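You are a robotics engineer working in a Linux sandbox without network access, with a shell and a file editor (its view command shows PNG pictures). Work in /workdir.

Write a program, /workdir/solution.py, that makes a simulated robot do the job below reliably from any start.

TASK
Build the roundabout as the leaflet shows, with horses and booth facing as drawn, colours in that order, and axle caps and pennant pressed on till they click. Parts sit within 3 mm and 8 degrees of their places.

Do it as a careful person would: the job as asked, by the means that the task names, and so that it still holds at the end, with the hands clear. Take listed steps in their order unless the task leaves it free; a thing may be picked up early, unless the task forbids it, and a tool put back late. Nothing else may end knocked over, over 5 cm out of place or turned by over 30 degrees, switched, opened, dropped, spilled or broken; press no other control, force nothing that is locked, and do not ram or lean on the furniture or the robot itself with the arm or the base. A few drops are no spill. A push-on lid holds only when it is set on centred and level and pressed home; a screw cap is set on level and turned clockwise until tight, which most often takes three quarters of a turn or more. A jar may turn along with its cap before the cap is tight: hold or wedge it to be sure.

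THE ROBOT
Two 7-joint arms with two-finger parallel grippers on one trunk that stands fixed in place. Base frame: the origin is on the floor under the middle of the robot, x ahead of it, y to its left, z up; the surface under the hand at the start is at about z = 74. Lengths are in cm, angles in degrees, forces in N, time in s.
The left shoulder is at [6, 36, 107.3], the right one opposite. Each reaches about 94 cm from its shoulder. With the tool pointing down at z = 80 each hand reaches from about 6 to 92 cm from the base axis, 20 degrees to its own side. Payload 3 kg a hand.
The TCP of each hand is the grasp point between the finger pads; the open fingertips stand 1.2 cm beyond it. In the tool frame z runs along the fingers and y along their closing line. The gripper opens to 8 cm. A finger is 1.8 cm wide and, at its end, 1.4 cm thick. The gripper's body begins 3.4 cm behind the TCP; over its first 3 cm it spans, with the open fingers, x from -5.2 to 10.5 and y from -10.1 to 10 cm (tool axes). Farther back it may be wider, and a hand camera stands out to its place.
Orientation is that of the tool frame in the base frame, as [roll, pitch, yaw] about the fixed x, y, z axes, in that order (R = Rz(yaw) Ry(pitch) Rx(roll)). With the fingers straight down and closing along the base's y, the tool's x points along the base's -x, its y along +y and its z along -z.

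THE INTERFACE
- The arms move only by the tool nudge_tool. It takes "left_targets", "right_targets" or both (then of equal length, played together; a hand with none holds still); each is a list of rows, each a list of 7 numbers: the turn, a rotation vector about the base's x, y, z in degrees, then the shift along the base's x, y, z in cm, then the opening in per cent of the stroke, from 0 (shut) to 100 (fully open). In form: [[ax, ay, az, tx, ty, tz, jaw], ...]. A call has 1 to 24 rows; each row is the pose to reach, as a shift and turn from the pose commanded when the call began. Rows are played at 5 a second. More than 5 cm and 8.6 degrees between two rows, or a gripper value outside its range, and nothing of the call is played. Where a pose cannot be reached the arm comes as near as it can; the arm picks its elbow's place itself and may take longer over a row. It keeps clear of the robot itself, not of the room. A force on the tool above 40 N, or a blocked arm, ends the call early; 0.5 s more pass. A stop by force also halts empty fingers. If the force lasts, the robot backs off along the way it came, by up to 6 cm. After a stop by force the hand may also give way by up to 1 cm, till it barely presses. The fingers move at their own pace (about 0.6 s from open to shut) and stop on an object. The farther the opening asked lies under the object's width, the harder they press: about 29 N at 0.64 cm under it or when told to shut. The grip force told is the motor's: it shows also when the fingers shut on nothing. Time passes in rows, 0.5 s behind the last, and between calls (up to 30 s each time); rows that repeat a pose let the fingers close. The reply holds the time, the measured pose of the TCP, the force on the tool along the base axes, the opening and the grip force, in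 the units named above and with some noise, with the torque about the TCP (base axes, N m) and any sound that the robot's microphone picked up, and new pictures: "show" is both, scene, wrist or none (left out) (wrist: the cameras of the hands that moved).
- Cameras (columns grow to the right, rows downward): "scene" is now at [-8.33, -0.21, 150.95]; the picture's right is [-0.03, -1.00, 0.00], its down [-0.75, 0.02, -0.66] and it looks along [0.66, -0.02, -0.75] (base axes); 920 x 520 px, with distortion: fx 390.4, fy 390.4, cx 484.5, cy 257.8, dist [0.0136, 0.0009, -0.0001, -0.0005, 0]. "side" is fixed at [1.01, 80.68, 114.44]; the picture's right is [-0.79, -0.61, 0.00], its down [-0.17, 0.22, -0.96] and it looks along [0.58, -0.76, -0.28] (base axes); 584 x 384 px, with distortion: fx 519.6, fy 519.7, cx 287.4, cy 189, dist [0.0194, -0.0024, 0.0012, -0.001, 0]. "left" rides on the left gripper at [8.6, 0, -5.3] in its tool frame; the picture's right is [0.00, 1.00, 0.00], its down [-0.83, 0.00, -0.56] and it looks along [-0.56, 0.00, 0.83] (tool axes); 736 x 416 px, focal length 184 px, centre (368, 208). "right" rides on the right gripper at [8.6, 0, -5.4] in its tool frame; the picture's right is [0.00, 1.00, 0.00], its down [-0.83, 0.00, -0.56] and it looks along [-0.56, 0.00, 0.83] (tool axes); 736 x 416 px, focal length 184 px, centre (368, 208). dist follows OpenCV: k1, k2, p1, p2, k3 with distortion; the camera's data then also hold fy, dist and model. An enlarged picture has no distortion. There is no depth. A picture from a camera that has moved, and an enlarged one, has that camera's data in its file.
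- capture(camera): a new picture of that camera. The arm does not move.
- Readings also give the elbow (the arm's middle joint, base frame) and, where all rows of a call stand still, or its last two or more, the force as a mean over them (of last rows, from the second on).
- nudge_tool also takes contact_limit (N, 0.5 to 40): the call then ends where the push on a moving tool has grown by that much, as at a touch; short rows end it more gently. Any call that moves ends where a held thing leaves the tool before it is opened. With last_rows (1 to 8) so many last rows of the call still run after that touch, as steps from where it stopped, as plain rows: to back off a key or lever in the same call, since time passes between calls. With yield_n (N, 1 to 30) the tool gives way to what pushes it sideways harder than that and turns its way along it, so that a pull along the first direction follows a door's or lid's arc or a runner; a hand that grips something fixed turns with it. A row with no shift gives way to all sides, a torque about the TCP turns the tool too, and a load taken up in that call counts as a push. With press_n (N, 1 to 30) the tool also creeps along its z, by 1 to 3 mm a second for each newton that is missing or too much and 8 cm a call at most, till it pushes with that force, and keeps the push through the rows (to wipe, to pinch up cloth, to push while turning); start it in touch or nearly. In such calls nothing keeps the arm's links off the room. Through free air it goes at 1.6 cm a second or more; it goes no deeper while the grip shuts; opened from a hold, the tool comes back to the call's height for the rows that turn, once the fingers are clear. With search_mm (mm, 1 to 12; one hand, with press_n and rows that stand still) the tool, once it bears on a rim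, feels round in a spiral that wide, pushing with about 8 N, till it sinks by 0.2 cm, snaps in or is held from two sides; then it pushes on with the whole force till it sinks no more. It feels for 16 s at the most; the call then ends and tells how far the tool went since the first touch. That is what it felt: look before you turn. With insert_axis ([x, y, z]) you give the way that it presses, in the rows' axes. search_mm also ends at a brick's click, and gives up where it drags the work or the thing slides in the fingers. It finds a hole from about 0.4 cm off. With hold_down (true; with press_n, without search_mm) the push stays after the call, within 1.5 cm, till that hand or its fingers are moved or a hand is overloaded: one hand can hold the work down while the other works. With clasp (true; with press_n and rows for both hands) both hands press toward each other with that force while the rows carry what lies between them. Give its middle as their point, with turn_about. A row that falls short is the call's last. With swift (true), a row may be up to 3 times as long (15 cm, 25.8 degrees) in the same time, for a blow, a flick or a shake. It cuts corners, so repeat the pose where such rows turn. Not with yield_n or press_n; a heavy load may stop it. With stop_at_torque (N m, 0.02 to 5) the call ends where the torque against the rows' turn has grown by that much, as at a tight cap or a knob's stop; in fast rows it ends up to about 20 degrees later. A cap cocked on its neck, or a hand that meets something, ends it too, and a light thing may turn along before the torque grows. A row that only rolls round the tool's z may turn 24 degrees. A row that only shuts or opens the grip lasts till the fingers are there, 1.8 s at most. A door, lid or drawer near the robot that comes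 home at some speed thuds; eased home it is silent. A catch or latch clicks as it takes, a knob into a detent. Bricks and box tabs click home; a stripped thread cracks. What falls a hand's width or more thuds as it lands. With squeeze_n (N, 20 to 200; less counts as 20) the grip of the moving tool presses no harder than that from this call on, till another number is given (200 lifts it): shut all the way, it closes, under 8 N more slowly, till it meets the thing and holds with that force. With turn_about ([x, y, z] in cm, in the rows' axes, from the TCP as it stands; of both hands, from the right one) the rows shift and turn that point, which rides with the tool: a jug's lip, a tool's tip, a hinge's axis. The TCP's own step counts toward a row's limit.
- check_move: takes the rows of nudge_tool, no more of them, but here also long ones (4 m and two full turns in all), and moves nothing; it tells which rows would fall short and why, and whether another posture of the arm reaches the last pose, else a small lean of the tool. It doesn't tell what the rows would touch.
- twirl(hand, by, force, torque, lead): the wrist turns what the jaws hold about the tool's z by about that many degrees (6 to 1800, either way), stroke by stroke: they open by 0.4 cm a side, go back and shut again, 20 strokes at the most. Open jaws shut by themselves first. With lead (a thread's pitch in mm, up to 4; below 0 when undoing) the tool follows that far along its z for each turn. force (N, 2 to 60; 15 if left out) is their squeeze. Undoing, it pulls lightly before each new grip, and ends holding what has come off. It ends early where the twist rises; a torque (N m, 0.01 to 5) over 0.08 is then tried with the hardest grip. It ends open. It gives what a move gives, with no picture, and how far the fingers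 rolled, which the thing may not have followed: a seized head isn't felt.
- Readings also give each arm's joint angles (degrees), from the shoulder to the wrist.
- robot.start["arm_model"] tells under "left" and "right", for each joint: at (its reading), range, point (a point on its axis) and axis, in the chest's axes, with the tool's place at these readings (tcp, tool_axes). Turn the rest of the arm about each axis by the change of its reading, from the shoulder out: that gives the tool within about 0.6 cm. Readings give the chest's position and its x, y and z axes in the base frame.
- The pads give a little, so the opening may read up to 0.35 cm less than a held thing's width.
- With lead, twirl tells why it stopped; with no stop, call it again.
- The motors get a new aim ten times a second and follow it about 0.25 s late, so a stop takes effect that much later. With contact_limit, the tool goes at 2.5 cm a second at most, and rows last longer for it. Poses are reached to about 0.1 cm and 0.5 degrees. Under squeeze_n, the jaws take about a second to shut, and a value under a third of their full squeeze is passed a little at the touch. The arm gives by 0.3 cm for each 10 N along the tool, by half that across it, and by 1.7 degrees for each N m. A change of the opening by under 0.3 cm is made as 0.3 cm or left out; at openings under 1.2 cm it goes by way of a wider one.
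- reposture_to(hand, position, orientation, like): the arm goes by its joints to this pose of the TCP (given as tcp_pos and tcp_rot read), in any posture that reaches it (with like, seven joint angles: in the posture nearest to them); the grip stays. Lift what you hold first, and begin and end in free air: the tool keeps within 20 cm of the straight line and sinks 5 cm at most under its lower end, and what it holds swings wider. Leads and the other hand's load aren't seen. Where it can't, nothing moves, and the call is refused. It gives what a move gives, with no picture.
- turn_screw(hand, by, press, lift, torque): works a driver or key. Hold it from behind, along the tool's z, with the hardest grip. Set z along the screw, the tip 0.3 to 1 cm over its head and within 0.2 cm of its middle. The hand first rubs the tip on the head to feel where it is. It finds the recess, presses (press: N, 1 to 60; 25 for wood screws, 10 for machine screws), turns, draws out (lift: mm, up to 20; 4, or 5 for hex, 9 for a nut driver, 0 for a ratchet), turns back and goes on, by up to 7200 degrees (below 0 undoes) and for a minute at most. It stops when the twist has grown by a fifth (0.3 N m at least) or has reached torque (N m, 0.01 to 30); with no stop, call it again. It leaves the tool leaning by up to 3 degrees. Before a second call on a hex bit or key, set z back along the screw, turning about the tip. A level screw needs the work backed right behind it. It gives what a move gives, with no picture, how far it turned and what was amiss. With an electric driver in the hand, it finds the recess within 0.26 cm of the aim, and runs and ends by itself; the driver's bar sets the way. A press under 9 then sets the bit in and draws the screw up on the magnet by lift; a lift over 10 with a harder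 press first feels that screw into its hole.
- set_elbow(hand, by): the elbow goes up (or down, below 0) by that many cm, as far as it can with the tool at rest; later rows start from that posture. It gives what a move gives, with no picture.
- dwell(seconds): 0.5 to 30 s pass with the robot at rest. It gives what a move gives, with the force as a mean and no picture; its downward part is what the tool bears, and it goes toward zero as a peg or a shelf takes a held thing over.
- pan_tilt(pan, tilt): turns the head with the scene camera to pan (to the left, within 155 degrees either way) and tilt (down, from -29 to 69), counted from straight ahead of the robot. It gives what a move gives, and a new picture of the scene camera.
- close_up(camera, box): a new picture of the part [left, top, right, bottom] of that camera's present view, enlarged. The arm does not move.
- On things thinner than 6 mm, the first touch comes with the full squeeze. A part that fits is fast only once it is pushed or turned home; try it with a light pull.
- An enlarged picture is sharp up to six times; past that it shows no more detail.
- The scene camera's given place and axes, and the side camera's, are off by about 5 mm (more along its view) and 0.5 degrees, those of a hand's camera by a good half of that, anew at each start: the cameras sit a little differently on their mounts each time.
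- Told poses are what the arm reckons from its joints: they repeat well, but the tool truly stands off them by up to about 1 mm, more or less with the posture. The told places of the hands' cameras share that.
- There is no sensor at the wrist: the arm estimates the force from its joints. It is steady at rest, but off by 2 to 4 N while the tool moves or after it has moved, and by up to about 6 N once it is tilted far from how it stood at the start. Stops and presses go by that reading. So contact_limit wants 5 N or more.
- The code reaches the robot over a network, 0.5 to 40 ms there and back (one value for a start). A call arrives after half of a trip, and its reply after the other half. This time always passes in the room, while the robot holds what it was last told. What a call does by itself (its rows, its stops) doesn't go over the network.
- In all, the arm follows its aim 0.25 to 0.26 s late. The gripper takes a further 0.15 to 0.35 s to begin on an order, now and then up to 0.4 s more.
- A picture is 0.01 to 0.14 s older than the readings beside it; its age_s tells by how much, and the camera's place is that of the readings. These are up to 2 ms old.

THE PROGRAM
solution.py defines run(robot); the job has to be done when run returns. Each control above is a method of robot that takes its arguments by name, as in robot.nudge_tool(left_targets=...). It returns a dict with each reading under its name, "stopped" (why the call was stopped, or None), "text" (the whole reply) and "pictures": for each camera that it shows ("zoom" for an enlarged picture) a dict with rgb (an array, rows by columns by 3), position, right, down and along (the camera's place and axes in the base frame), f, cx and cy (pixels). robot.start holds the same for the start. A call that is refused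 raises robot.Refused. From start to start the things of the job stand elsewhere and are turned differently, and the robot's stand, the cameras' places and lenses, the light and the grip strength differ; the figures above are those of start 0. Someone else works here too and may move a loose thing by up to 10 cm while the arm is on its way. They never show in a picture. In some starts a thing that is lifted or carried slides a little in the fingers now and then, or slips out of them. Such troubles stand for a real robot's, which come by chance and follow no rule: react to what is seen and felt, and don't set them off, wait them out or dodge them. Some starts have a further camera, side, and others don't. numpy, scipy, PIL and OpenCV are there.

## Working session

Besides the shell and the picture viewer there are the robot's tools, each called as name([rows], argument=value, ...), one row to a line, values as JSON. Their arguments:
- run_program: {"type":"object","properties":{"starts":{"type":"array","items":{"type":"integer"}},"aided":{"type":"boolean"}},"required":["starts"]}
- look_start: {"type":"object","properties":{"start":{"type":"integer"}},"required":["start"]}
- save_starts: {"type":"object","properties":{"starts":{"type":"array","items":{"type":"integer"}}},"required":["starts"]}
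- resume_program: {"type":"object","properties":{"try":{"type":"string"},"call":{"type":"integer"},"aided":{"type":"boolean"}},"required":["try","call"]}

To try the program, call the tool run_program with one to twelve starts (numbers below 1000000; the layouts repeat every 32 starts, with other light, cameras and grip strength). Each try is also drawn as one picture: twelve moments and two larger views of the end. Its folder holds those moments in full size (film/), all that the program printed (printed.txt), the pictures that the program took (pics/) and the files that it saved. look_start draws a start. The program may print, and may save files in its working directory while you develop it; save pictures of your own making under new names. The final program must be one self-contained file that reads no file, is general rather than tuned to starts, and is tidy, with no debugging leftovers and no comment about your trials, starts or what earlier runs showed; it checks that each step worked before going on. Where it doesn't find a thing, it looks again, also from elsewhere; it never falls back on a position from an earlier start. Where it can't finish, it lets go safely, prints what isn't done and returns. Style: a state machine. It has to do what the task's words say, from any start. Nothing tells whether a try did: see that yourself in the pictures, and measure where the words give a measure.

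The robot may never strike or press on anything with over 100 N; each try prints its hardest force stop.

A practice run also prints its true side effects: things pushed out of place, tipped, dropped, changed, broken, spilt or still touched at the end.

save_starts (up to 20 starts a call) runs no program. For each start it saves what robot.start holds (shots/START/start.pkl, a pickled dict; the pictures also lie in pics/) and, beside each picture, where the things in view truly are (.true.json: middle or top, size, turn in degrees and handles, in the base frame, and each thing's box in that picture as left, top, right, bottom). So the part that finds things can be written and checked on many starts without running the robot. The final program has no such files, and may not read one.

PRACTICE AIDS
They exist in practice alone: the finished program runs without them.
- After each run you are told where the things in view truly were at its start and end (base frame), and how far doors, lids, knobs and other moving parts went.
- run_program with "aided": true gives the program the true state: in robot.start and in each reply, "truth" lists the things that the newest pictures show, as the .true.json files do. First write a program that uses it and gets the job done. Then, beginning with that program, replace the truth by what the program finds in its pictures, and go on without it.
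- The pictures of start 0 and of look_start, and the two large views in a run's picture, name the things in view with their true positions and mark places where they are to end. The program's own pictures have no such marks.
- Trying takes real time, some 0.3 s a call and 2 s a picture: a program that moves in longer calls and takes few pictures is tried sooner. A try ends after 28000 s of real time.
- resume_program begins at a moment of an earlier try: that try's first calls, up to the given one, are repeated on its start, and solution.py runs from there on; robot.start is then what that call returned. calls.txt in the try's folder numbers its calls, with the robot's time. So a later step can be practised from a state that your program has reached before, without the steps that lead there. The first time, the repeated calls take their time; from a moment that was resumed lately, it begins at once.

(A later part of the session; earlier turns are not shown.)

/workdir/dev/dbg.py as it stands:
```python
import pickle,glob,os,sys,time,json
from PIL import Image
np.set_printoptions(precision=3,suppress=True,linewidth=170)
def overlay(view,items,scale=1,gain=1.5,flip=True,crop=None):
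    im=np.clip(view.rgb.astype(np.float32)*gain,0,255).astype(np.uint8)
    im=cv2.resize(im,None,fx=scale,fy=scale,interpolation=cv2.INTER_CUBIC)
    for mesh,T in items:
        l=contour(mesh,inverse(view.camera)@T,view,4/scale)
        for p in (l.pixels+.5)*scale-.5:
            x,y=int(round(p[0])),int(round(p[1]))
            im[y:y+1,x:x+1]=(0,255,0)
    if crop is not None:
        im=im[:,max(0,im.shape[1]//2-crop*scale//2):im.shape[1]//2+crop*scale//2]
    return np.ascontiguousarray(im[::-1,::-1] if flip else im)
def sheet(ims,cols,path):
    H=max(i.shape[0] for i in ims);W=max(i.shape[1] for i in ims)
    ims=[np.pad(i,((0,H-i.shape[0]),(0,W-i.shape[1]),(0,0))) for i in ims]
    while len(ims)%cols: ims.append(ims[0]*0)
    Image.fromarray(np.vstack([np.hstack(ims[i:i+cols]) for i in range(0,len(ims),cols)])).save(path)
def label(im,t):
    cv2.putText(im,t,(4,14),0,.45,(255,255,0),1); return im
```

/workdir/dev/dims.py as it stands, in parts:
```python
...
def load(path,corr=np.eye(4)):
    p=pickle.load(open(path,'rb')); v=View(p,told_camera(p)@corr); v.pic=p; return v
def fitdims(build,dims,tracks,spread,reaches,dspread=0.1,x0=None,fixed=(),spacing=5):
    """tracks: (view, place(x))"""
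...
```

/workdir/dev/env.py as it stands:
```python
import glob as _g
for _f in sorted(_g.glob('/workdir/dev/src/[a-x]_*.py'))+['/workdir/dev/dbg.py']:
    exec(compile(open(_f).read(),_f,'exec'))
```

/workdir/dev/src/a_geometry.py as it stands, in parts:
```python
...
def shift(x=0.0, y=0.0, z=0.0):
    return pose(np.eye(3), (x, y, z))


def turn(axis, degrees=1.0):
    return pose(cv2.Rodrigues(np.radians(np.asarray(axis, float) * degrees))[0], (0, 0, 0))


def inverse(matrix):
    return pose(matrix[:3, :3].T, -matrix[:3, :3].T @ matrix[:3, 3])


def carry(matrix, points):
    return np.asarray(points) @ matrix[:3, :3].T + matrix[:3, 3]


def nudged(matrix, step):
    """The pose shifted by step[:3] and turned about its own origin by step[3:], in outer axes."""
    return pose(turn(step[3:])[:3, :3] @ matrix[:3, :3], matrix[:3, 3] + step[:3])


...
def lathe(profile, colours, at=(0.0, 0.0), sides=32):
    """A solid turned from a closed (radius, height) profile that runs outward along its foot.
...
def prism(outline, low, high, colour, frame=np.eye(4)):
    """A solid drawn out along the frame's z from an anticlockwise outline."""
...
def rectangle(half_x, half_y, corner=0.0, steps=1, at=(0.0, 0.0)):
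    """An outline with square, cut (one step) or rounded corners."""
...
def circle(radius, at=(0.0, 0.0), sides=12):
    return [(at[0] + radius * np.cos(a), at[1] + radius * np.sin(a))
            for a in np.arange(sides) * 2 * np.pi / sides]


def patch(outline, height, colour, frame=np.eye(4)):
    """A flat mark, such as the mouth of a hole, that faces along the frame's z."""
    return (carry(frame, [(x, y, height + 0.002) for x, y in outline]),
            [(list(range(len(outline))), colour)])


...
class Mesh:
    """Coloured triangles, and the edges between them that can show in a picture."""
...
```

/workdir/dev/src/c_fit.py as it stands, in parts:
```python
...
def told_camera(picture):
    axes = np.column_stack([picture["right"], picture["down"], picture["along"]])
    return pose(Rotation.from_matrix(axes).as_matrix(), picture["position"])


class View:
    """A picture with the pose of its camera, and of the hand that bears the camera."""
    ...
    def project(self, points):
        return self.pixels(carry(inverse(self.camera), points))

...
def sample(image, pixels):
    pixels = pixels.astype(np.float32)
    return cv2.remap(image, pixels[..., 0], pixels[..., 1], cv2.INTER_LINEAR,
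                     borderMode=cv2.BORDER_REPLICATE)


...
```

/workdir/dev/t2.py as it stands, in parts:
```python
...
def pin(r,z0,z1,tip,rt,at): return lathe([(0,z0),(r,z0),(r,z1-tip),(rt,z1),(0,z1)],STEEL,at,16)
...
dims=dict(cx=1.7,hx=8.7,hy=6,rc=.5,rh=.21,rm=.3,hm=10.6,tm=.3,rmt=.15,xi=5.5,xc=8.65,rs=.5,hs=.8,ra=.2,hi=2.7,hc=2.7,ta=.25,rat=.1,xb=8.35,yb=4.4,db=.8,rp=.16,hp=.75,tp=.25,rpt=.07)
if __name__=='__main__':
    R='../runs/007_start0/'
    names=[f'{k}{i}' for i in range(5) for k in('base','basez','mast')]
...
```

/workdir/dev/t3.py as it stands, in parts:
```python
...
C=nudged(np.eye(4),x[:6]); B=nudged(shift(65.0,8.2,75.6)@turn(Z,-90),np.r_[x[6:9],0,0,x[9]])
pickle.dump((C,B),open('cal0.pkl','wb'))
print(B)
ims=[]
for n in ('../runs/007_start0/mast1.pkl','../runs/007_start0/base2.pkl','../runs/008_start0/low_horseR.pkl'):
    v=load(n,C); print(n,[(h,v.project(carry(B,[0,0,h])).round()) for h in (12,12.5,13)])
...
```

View /workdir/dev/s1.png

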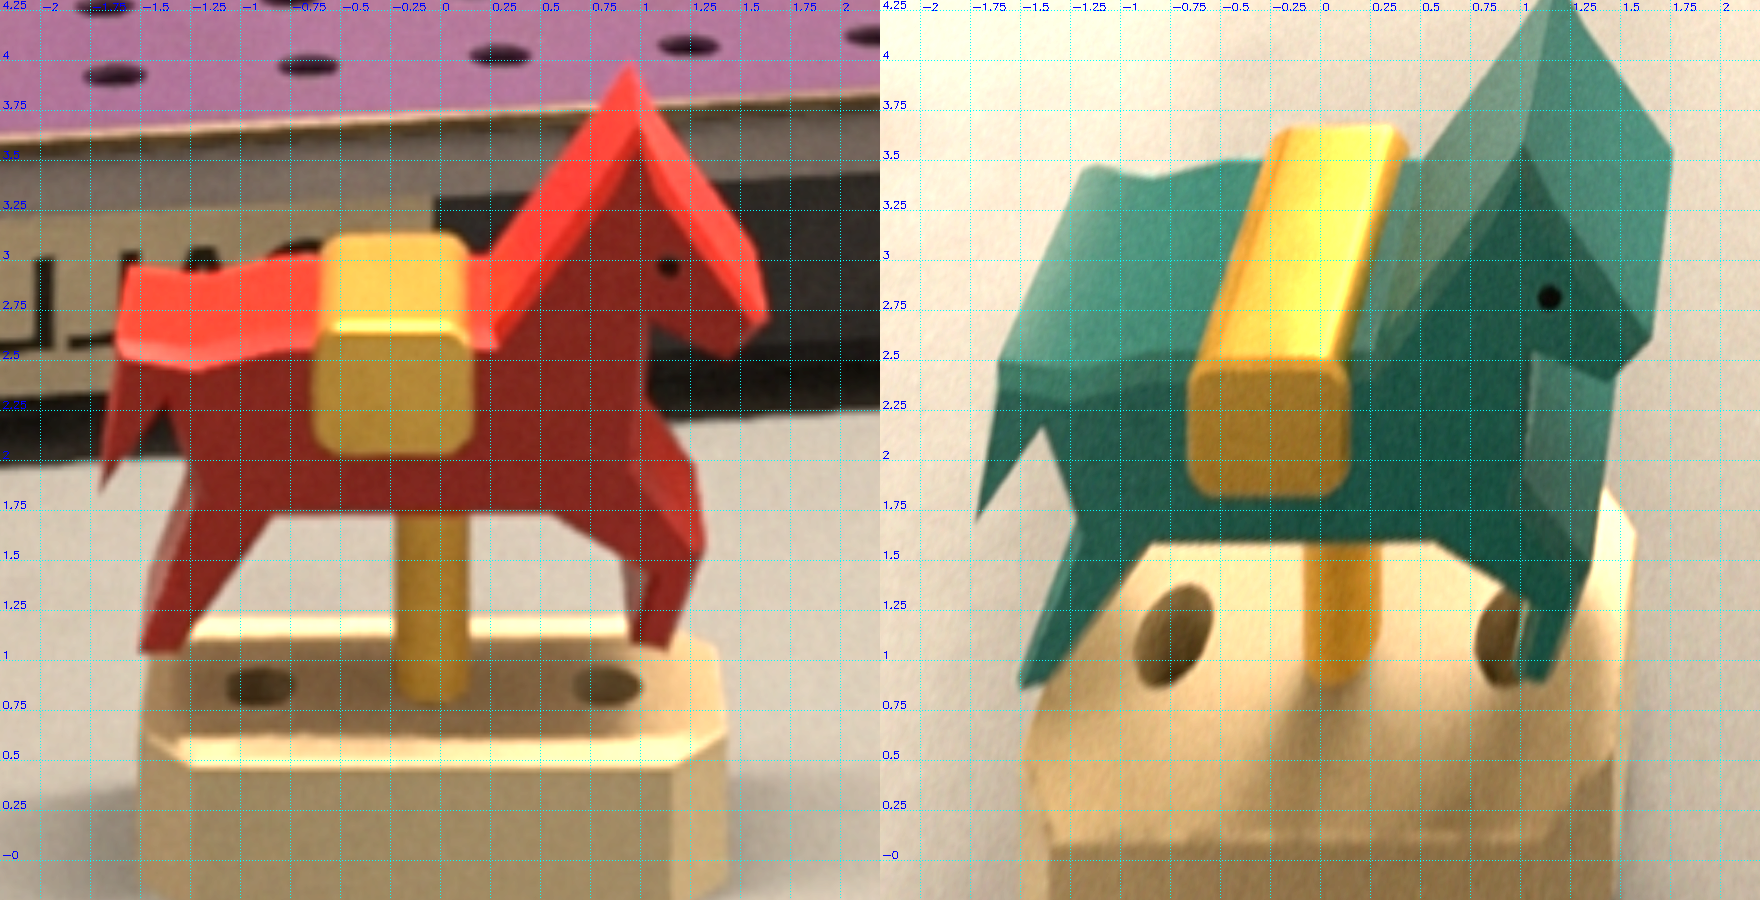

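View /workdir/dev/s2.png

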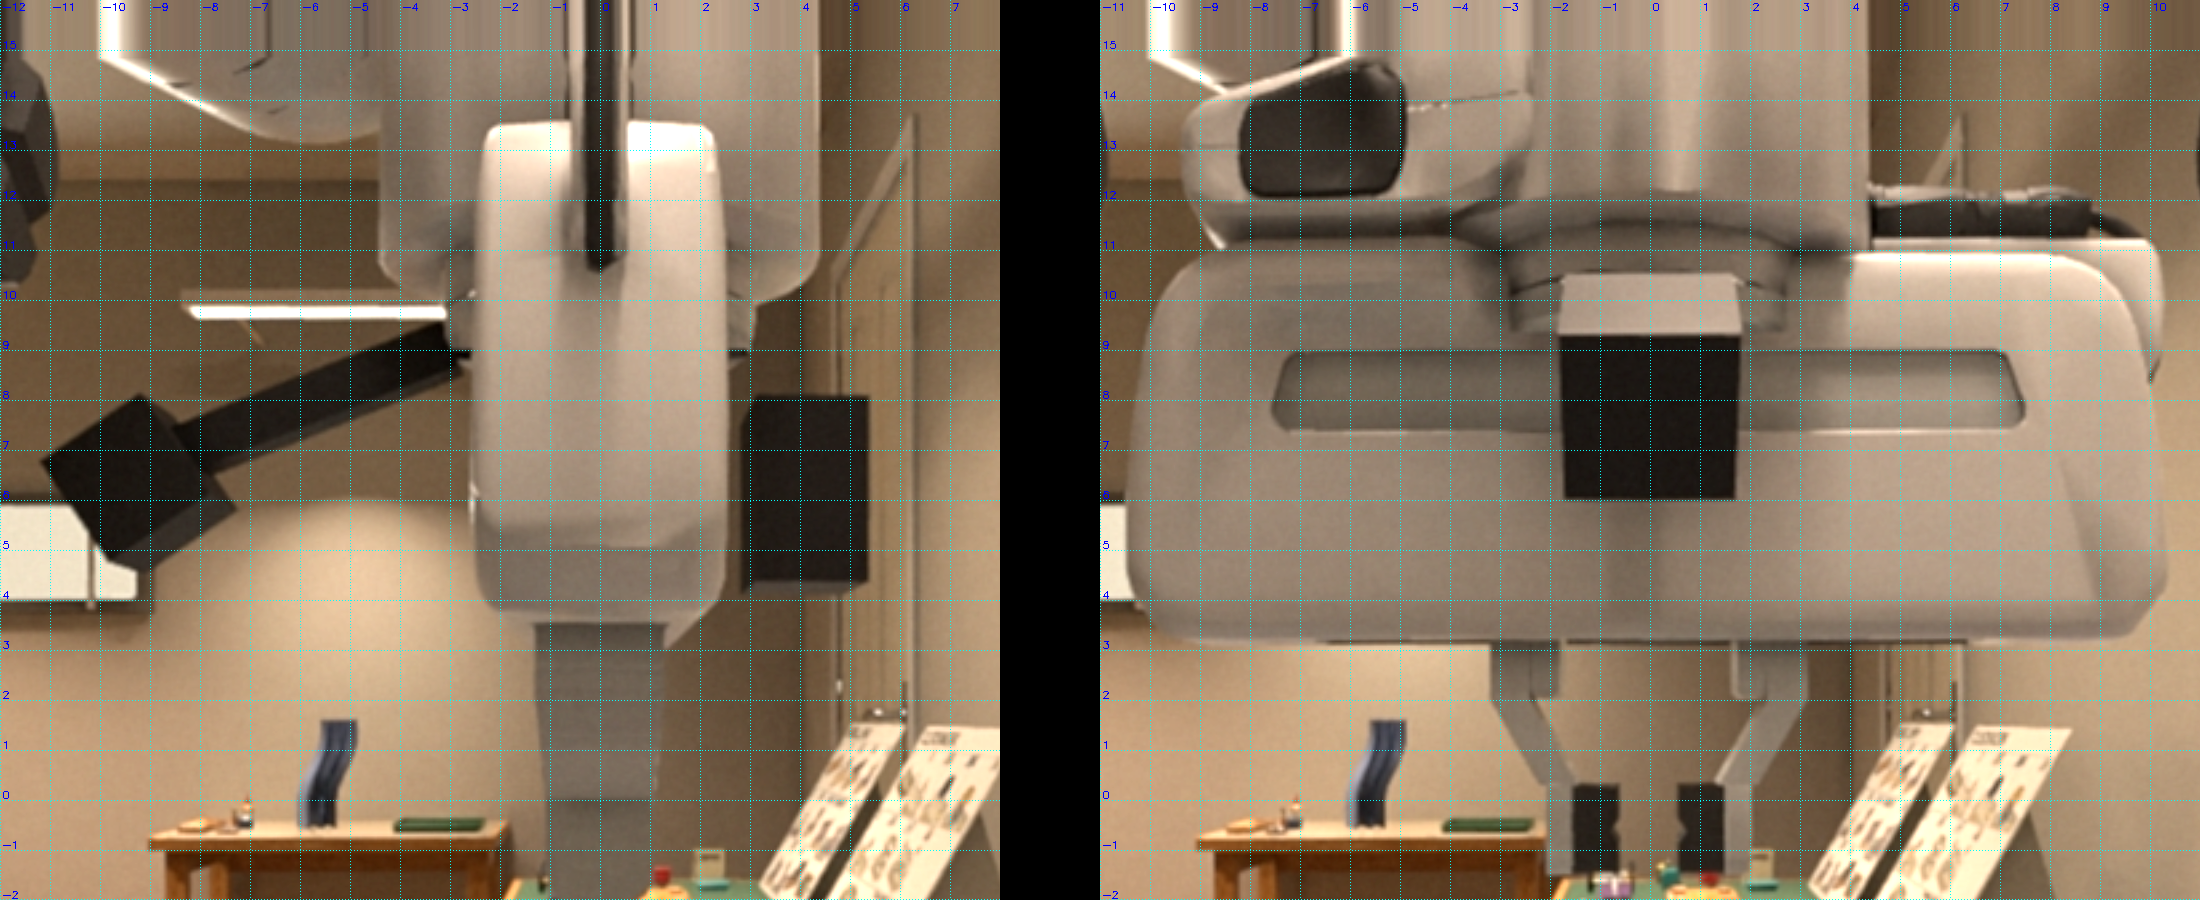

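```bash
cd /workdir/dev; cat > t4.py <<'E'
from env import *
ims=[]
for s in range(32):
    d=pickle.load(open(f'../shots/{s}/start.pkl','rb')); p=d['pictures']['scene']; v=View(p,told_camera(p))
    g=np.stack(np.meshgrid(np.arange(60,-80,-.4),np.arange(110,10,-.4)),-1)
    P=np.dstack([g[...,1],g[...,0],np.full(g.shape[:2],74)])
    im=np.clip(sample(v.rgb,v.project(P))*1.3,0,255).astype(np.uint8)
    for y in (0,-40,-50,-60): im[::4,int((60-y)/.4)]=(0,255,0)
    for x in (30,60,90): im[int((110-x)/.4),::4]=(0,255,0)
    ims.append(label(im,str(s)))
sheet(ims[:30],5,'s1.png')
E
python3 t4.py
```

```text
(no output)
```

View /workdir/dev/s1.png

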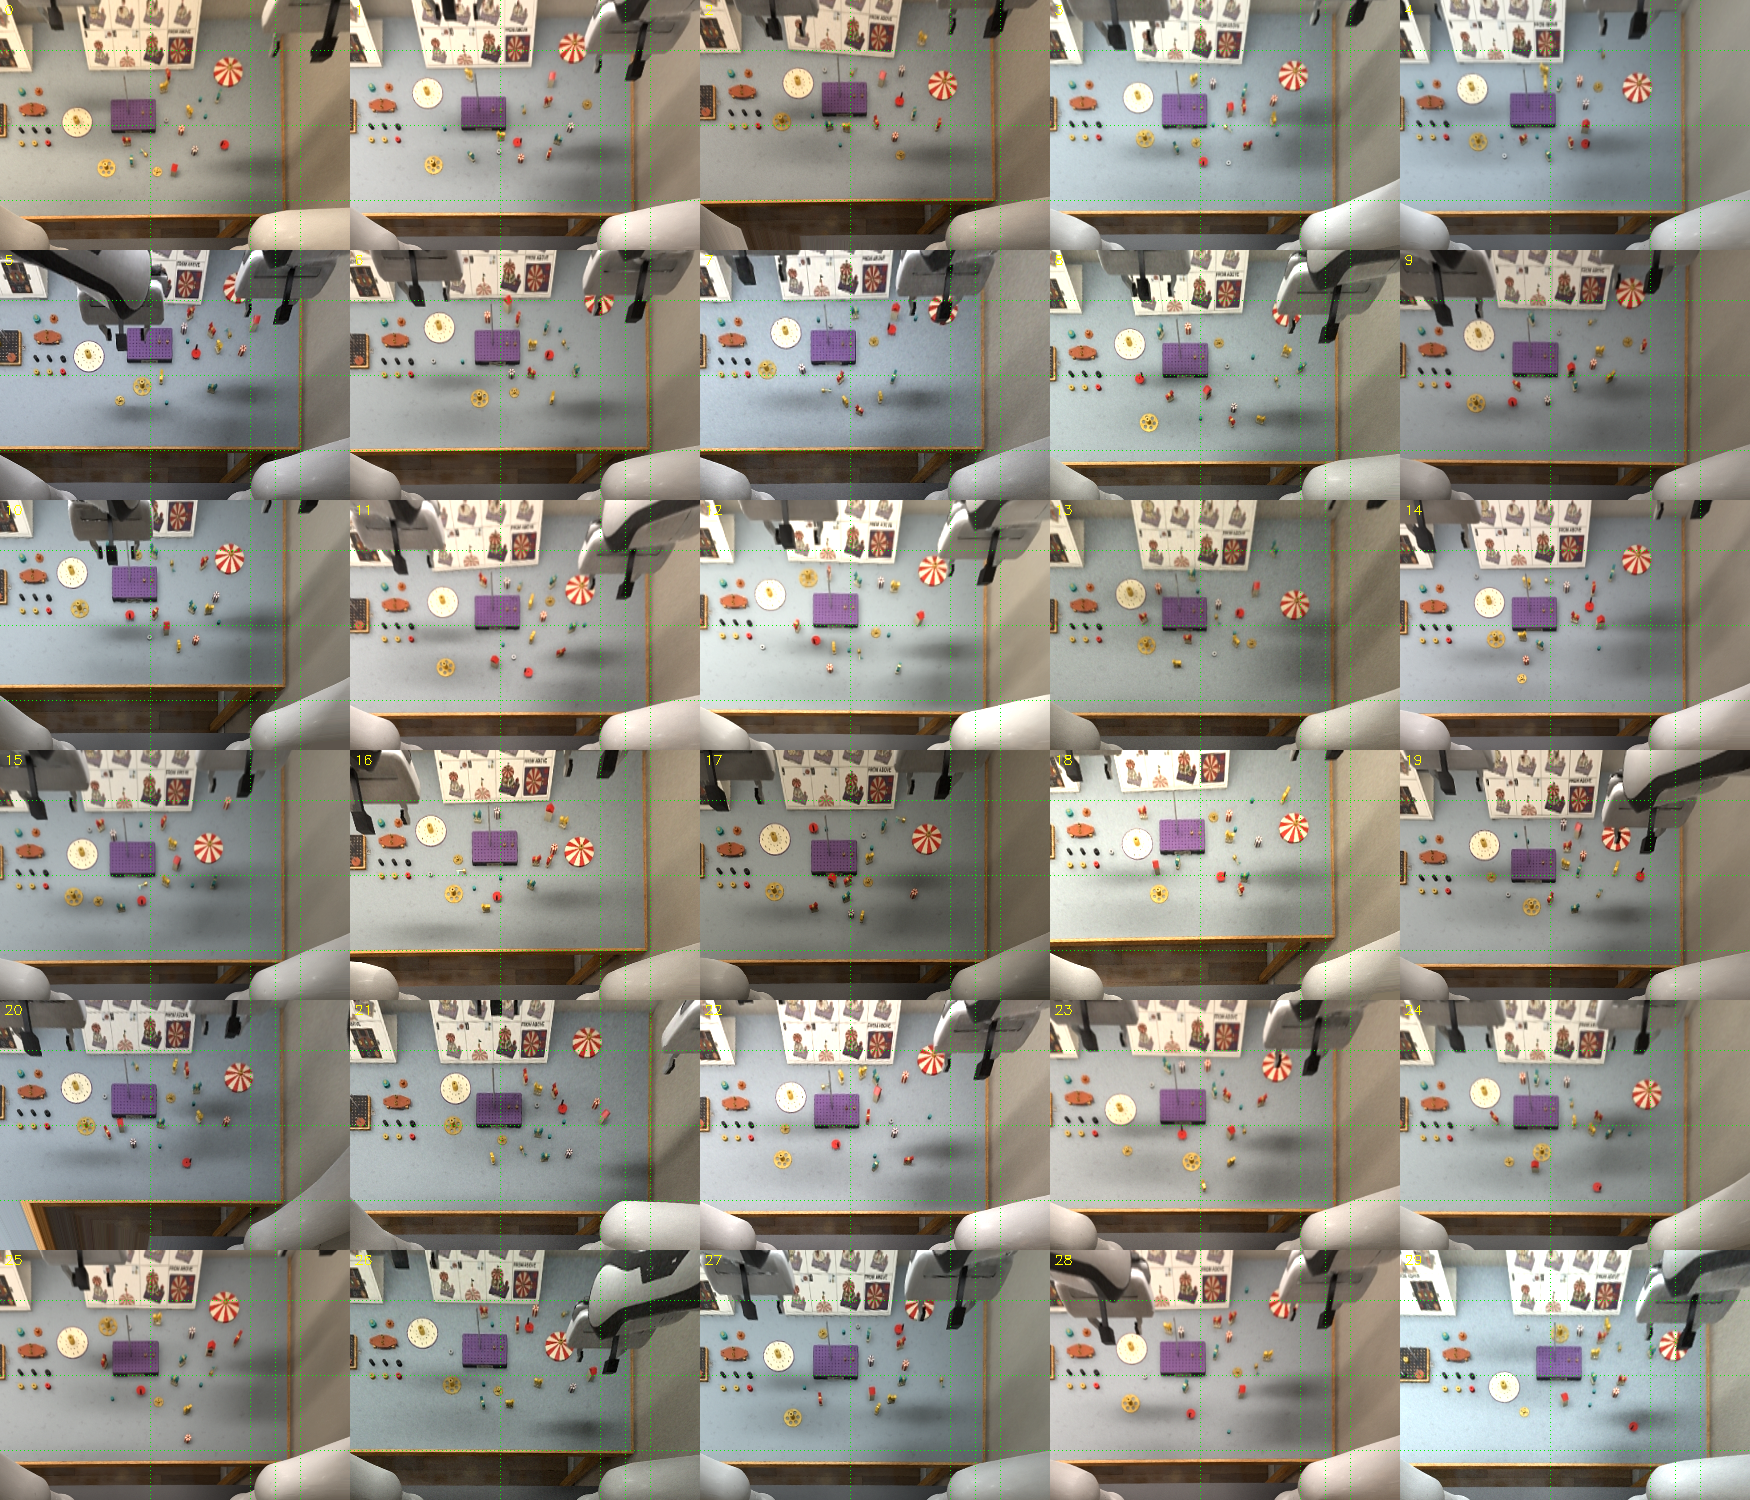

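```bash
cd /workdir/dev; cat > t5.py <<'E'
from dims import *
import t2
C,B=pickle.load(open('cal0.pkl','rb'))
R7='../runs/007_start0/';R8='../runs/008_start0/'
def tube(R,r,z0,z1,c,col): return lathe([(r,z0),(R,z0),(R,z1-c),(R-c,z1),(r,z1)],col)
def polar(r,a): return (r*np.cos(np.radians(a)),r*np.sin(np.radians(a)))
def collar(R,r,h,c): return Mesh(tube(R,r,0,h,c,STEEL))
def gear(n):
    def f(R,t,Rh,h,r,c,rh,ph): return Mesh(lathe([(Rh,0),(R,0),(R,t),(Rh,t)],BRASS,sides=48),tube(Rh,r,0,h,c,BRASS),*[patch(circle(rh,polar(ph,360/n*(k+ (0 if n==4 else 0))),16),t,TABLE) for k in range(n)])
    return f
def crank(R,z0,z1,r,rp,xh,rh,h,c): return Mesh(tube(R,r,z0,z1,.03,RED),lathe([(r,0),(rp,0),(rp,z0),(r,z0)],STEEL),lathe([(0,z1),(rh,z1),(rh,h-c),(rh-c,h),(0,h)],BLACK,(xh,0),16))
def deck(R,Rc,t,tr,Rh,h,r,c,ph,rh,Rp,dp,rp,hp,tp):
    S=[lathe([(Rc,0),(R,0),(R,tr),(Rc,tr)],PURPLE,sides=64),lathe([(Rh,0),(Rc,0),(Rc,t),(Rh,t)],CREAM,sides=64),tube(Rh,r,0,h,c,BRASS)]
    S+=[patch(circle(rh,polar(ph,30*k)),t,BLACK) for k in range(12)]
    S+=[t2.pin(rp,t,hp,tp,rp/2,carry(turn(Z,60*k+30),[Rp,s*dp,0])[:2]) for k in range(6) for s in(-1,1)]
    return Mesh(*S)
def drum(R,r,h,c): return Mesh(lathe([(r,0),(R,0),(R,h-c),(R-c,h),(r,h)],(RED,CREAM)*6,sides=24))
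def canopy(R,zs,Rh,zc,h,r,c): return Mesh(lathe([(Rh,0),(R,0),(R,zs),(Rh,zc)],(RED,CREAM)*8,sides=48),tube(Rh,r,zc-.3,h,c,BRASS))
def cap(R,h,c,cz): return Mesh(lathe([(0,0),(R,0),(R,h-cz),(R-c,h),(0,h)],TEAL))
SIDE=turn(X,90)
def booth(hx,hy,c,hw,rx,ry,h): return Mesh(prism(rectangle(hx,hy,c),0,hw,CREAM),prism([(-rx,hw),(rx,hw),(0,h)],-ry,ry,RED,SIDE))
def pennant(R,h,c,r,rp,hp,f0,f1,fx,fz): return Mesh(lathe([(0,.6),(r,.6),(r,0),(R,0),(R,h-c),(R-c,h),(0,h)],BRASS),lathe([(0,h),(rp,h),(rp,hp),(0,hp)],BRASS,sides=12),prism([(rp,f0),(fx,fz),(rp,f1)],-.03,.03,TEAL,SIDE))
jobs=dict(
 collar=(collar,dict(R=.9,r=.35,h=.8,c=.04),(63.5,-6.7,61),[R7+'collar0',R7+'collar70']),
 gear=(gear(6),dict(R=3.45,t=.3,Rh=.85,h=2.4,r=.35,c=.04,rh=.62,ph=2.1),(44.8,17.3,26),[R7+'gear0',R7+'gear70']),
 idler=(gear(4),dict(R=1.8,t=.3,Rh=.6,h=1.1,r=.24,c=.04,rh=.35,ph=1.1),(43,-3,-11),[R7+'idler0',R7+'idler70']),
 crank=(crank,dict(R=1.8,z0=.9,z1=1.15,r=.24,rp=1.35,xh=1.4,rh=.35,h=3,c=.1),(53,-29.7,108),[R7+'crank0',R7+'crank70',R8+'low_crank']),
 drum=(drum,dict(R=1.2,r=.34,h=2.2,c=.05),(58.7,-12.6,60),[R7+'drumR0',R7+'drumR70']),
 canopy=(canopy,dict(R=5.7,zs=.5,Rh=.9,zc=2,h=2.7,r=.35,c=.05),(82.7,-31.7,-91),[R7+'canopy0',R7+'canopy-60']),
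 cap=(cap,dict(R=.65,h=1.1,c=.15,cz=.15),(71.7,-20.4,0),[R7+'cap0',R7+'cap70']),
 booth=(booth,dict(hx=1.37,hy=1,c=.1,hw=3.3,rx=1.5,ry=1.1,h=4.3),(42.5,-9.6,164),[R7+'booth0',R7+'booth70',R8+'low_booth']),
 deck=(deck,dict(R=6.15,Rc=5.85,t=.3,tr=.3,Rh=1,h=2,r=.35,c=.05,ph=2.3,rh=.2,Rp=4.8,dp=.85,rp=.14,hp=.85,tp=.15),(63.5,29.1,-28),[R7+'deck0',R7+'deck-60',R7+'deckz0',R7+'deckz-60']),
)
if __name__=='__main__':
  ims=[]
  for n in sys.argv[1:]:
    b,d,(x,y,yaw),files=jobs[n]; V=[load(f+'.pkl',C if n!='deck' else np.eye(4)) for f in files]
    T0=shift(x,y,74)@turn(Z,yaw); k=len(V)
    def place(i,v): return lambda x: inverse(shift(*x[4+3*i:7+3*i])@v.camera)@nudged(T0,np.r_[x[:3],0,0,x[3]])
    e=.015 if n!='deck' else .15
    spread=np.r_[.15,.15,.15,2,[e]*(3*k)]
    print(n,end=': ')
    d,xx=fitdims(b,d,[(v,place(i,v)) for i,v in enumerate(V)],spread,[20,16,12,10,8,6,4,3,2,2],dspread=.06)
    print('   ',xx[:4])
    for i,v in enumerate(V[:3]): ims.append(label(overlay(v,[(b(**d),v.camera@place(i,v)(xx))],crop=440,gain=1.8),n))
  sheet(ims,4,'s1.png')
E
time python3 t5.py collar gear idler crank drum canopy cap booth deck
```

```text
collar: R=0.865(±0.003), r=0.347(±0.004), h=0.828(±0.010), c=0.001(±0.003)  rms 0.21
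    [ 0.018 -0.006 -0.417 -0.081]
gear: R=3.526(±0.007), t=-0.000(±0.007), Rh=0.895(±0.003), h=2.430(±0.011), r=0.572(±0.018), c=0.325(±0.008), rh=0.713(±0.003), ph=2.161(±0.005)  rms 0.33
    [-0.014  0.056 -0.15   0.129]
idler: R=1.815(±0.004), t=0.010(±0.009), Rh=0.635(±0.003), h=1.108(±0.011), r=0.409(±0.008), c=0.210(±0.007), rh=0.372(±0.002), ph=1.137(±0.004)  rms 0.33
    [ 0.008  0.009 -0.116 -0.37 ]
crank: R=1.782(±0.003), z0=0.986(±0.021), z1=1.022(±0.021), r=0.256(±0.005), rp=1.258(±0.013), xh=1.338(±0.004), rh=0.342(±0.002), h=2.967(±0.028), c=0.156(±0.020)  rms 0.38
    [ 0.023  0.002 -0.218  0.152]
drum: R=1.198(±0.003), r=0.326(±0.004), h=2.139(±0.010), c=0.051(±0.003)  rms 0.4
    [ 0.006  0.002 -0.291  0.049]
canopy: R=5.697(±0.013), zs=0.598(±0.029), Rh=0.908(±0.006), zc=1.830(±0.029), h=2.644(±0.029), r=0.340(±0.018), c=0.004(±0.008)  rms 0.41
    [ 0.039  0.017 -0.368 -0.27 ]
cap: R=0.646(±0.003), h=1.061(±0.013), c=0.143(±0.005), cz=0.172(±0.010)  rms 0.26
    [ 0.037 -0.006 -0.287  0.059]
booth: hx=1.386(±0.003), hy=0.979(±0.004), c=0.003(±0.004), hw=3.363(±0.012), rx=1.475(±0.005), ry=1.090(±0.003), h=4.460(±0.015)  rms 0.42
    [ 0.109 -0.03  -0.386  0.794]
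deck: R=5.970(±0.030), Rc=5.968(±0.030), t=0.295(±0.034), tr=0.289(±0.034), Rh=1.049(±0.006), h=1.966(±0.034), r=0.332(±0.009), c=-0.001(±0.003), ph=2.435(±0.012), rh=0.212(±0.002), Rp=4.557(±0.023), dp=0.935(±0.006), rp=0.001(±0.004), hp=0.850(±0.060), tp=0.150(±0.060)  rms 0.34
    [ 0.139 -0.057 -0.308  0.076]
real	0m24.067s
user	0m30.320s
sys	0m0.099s
```

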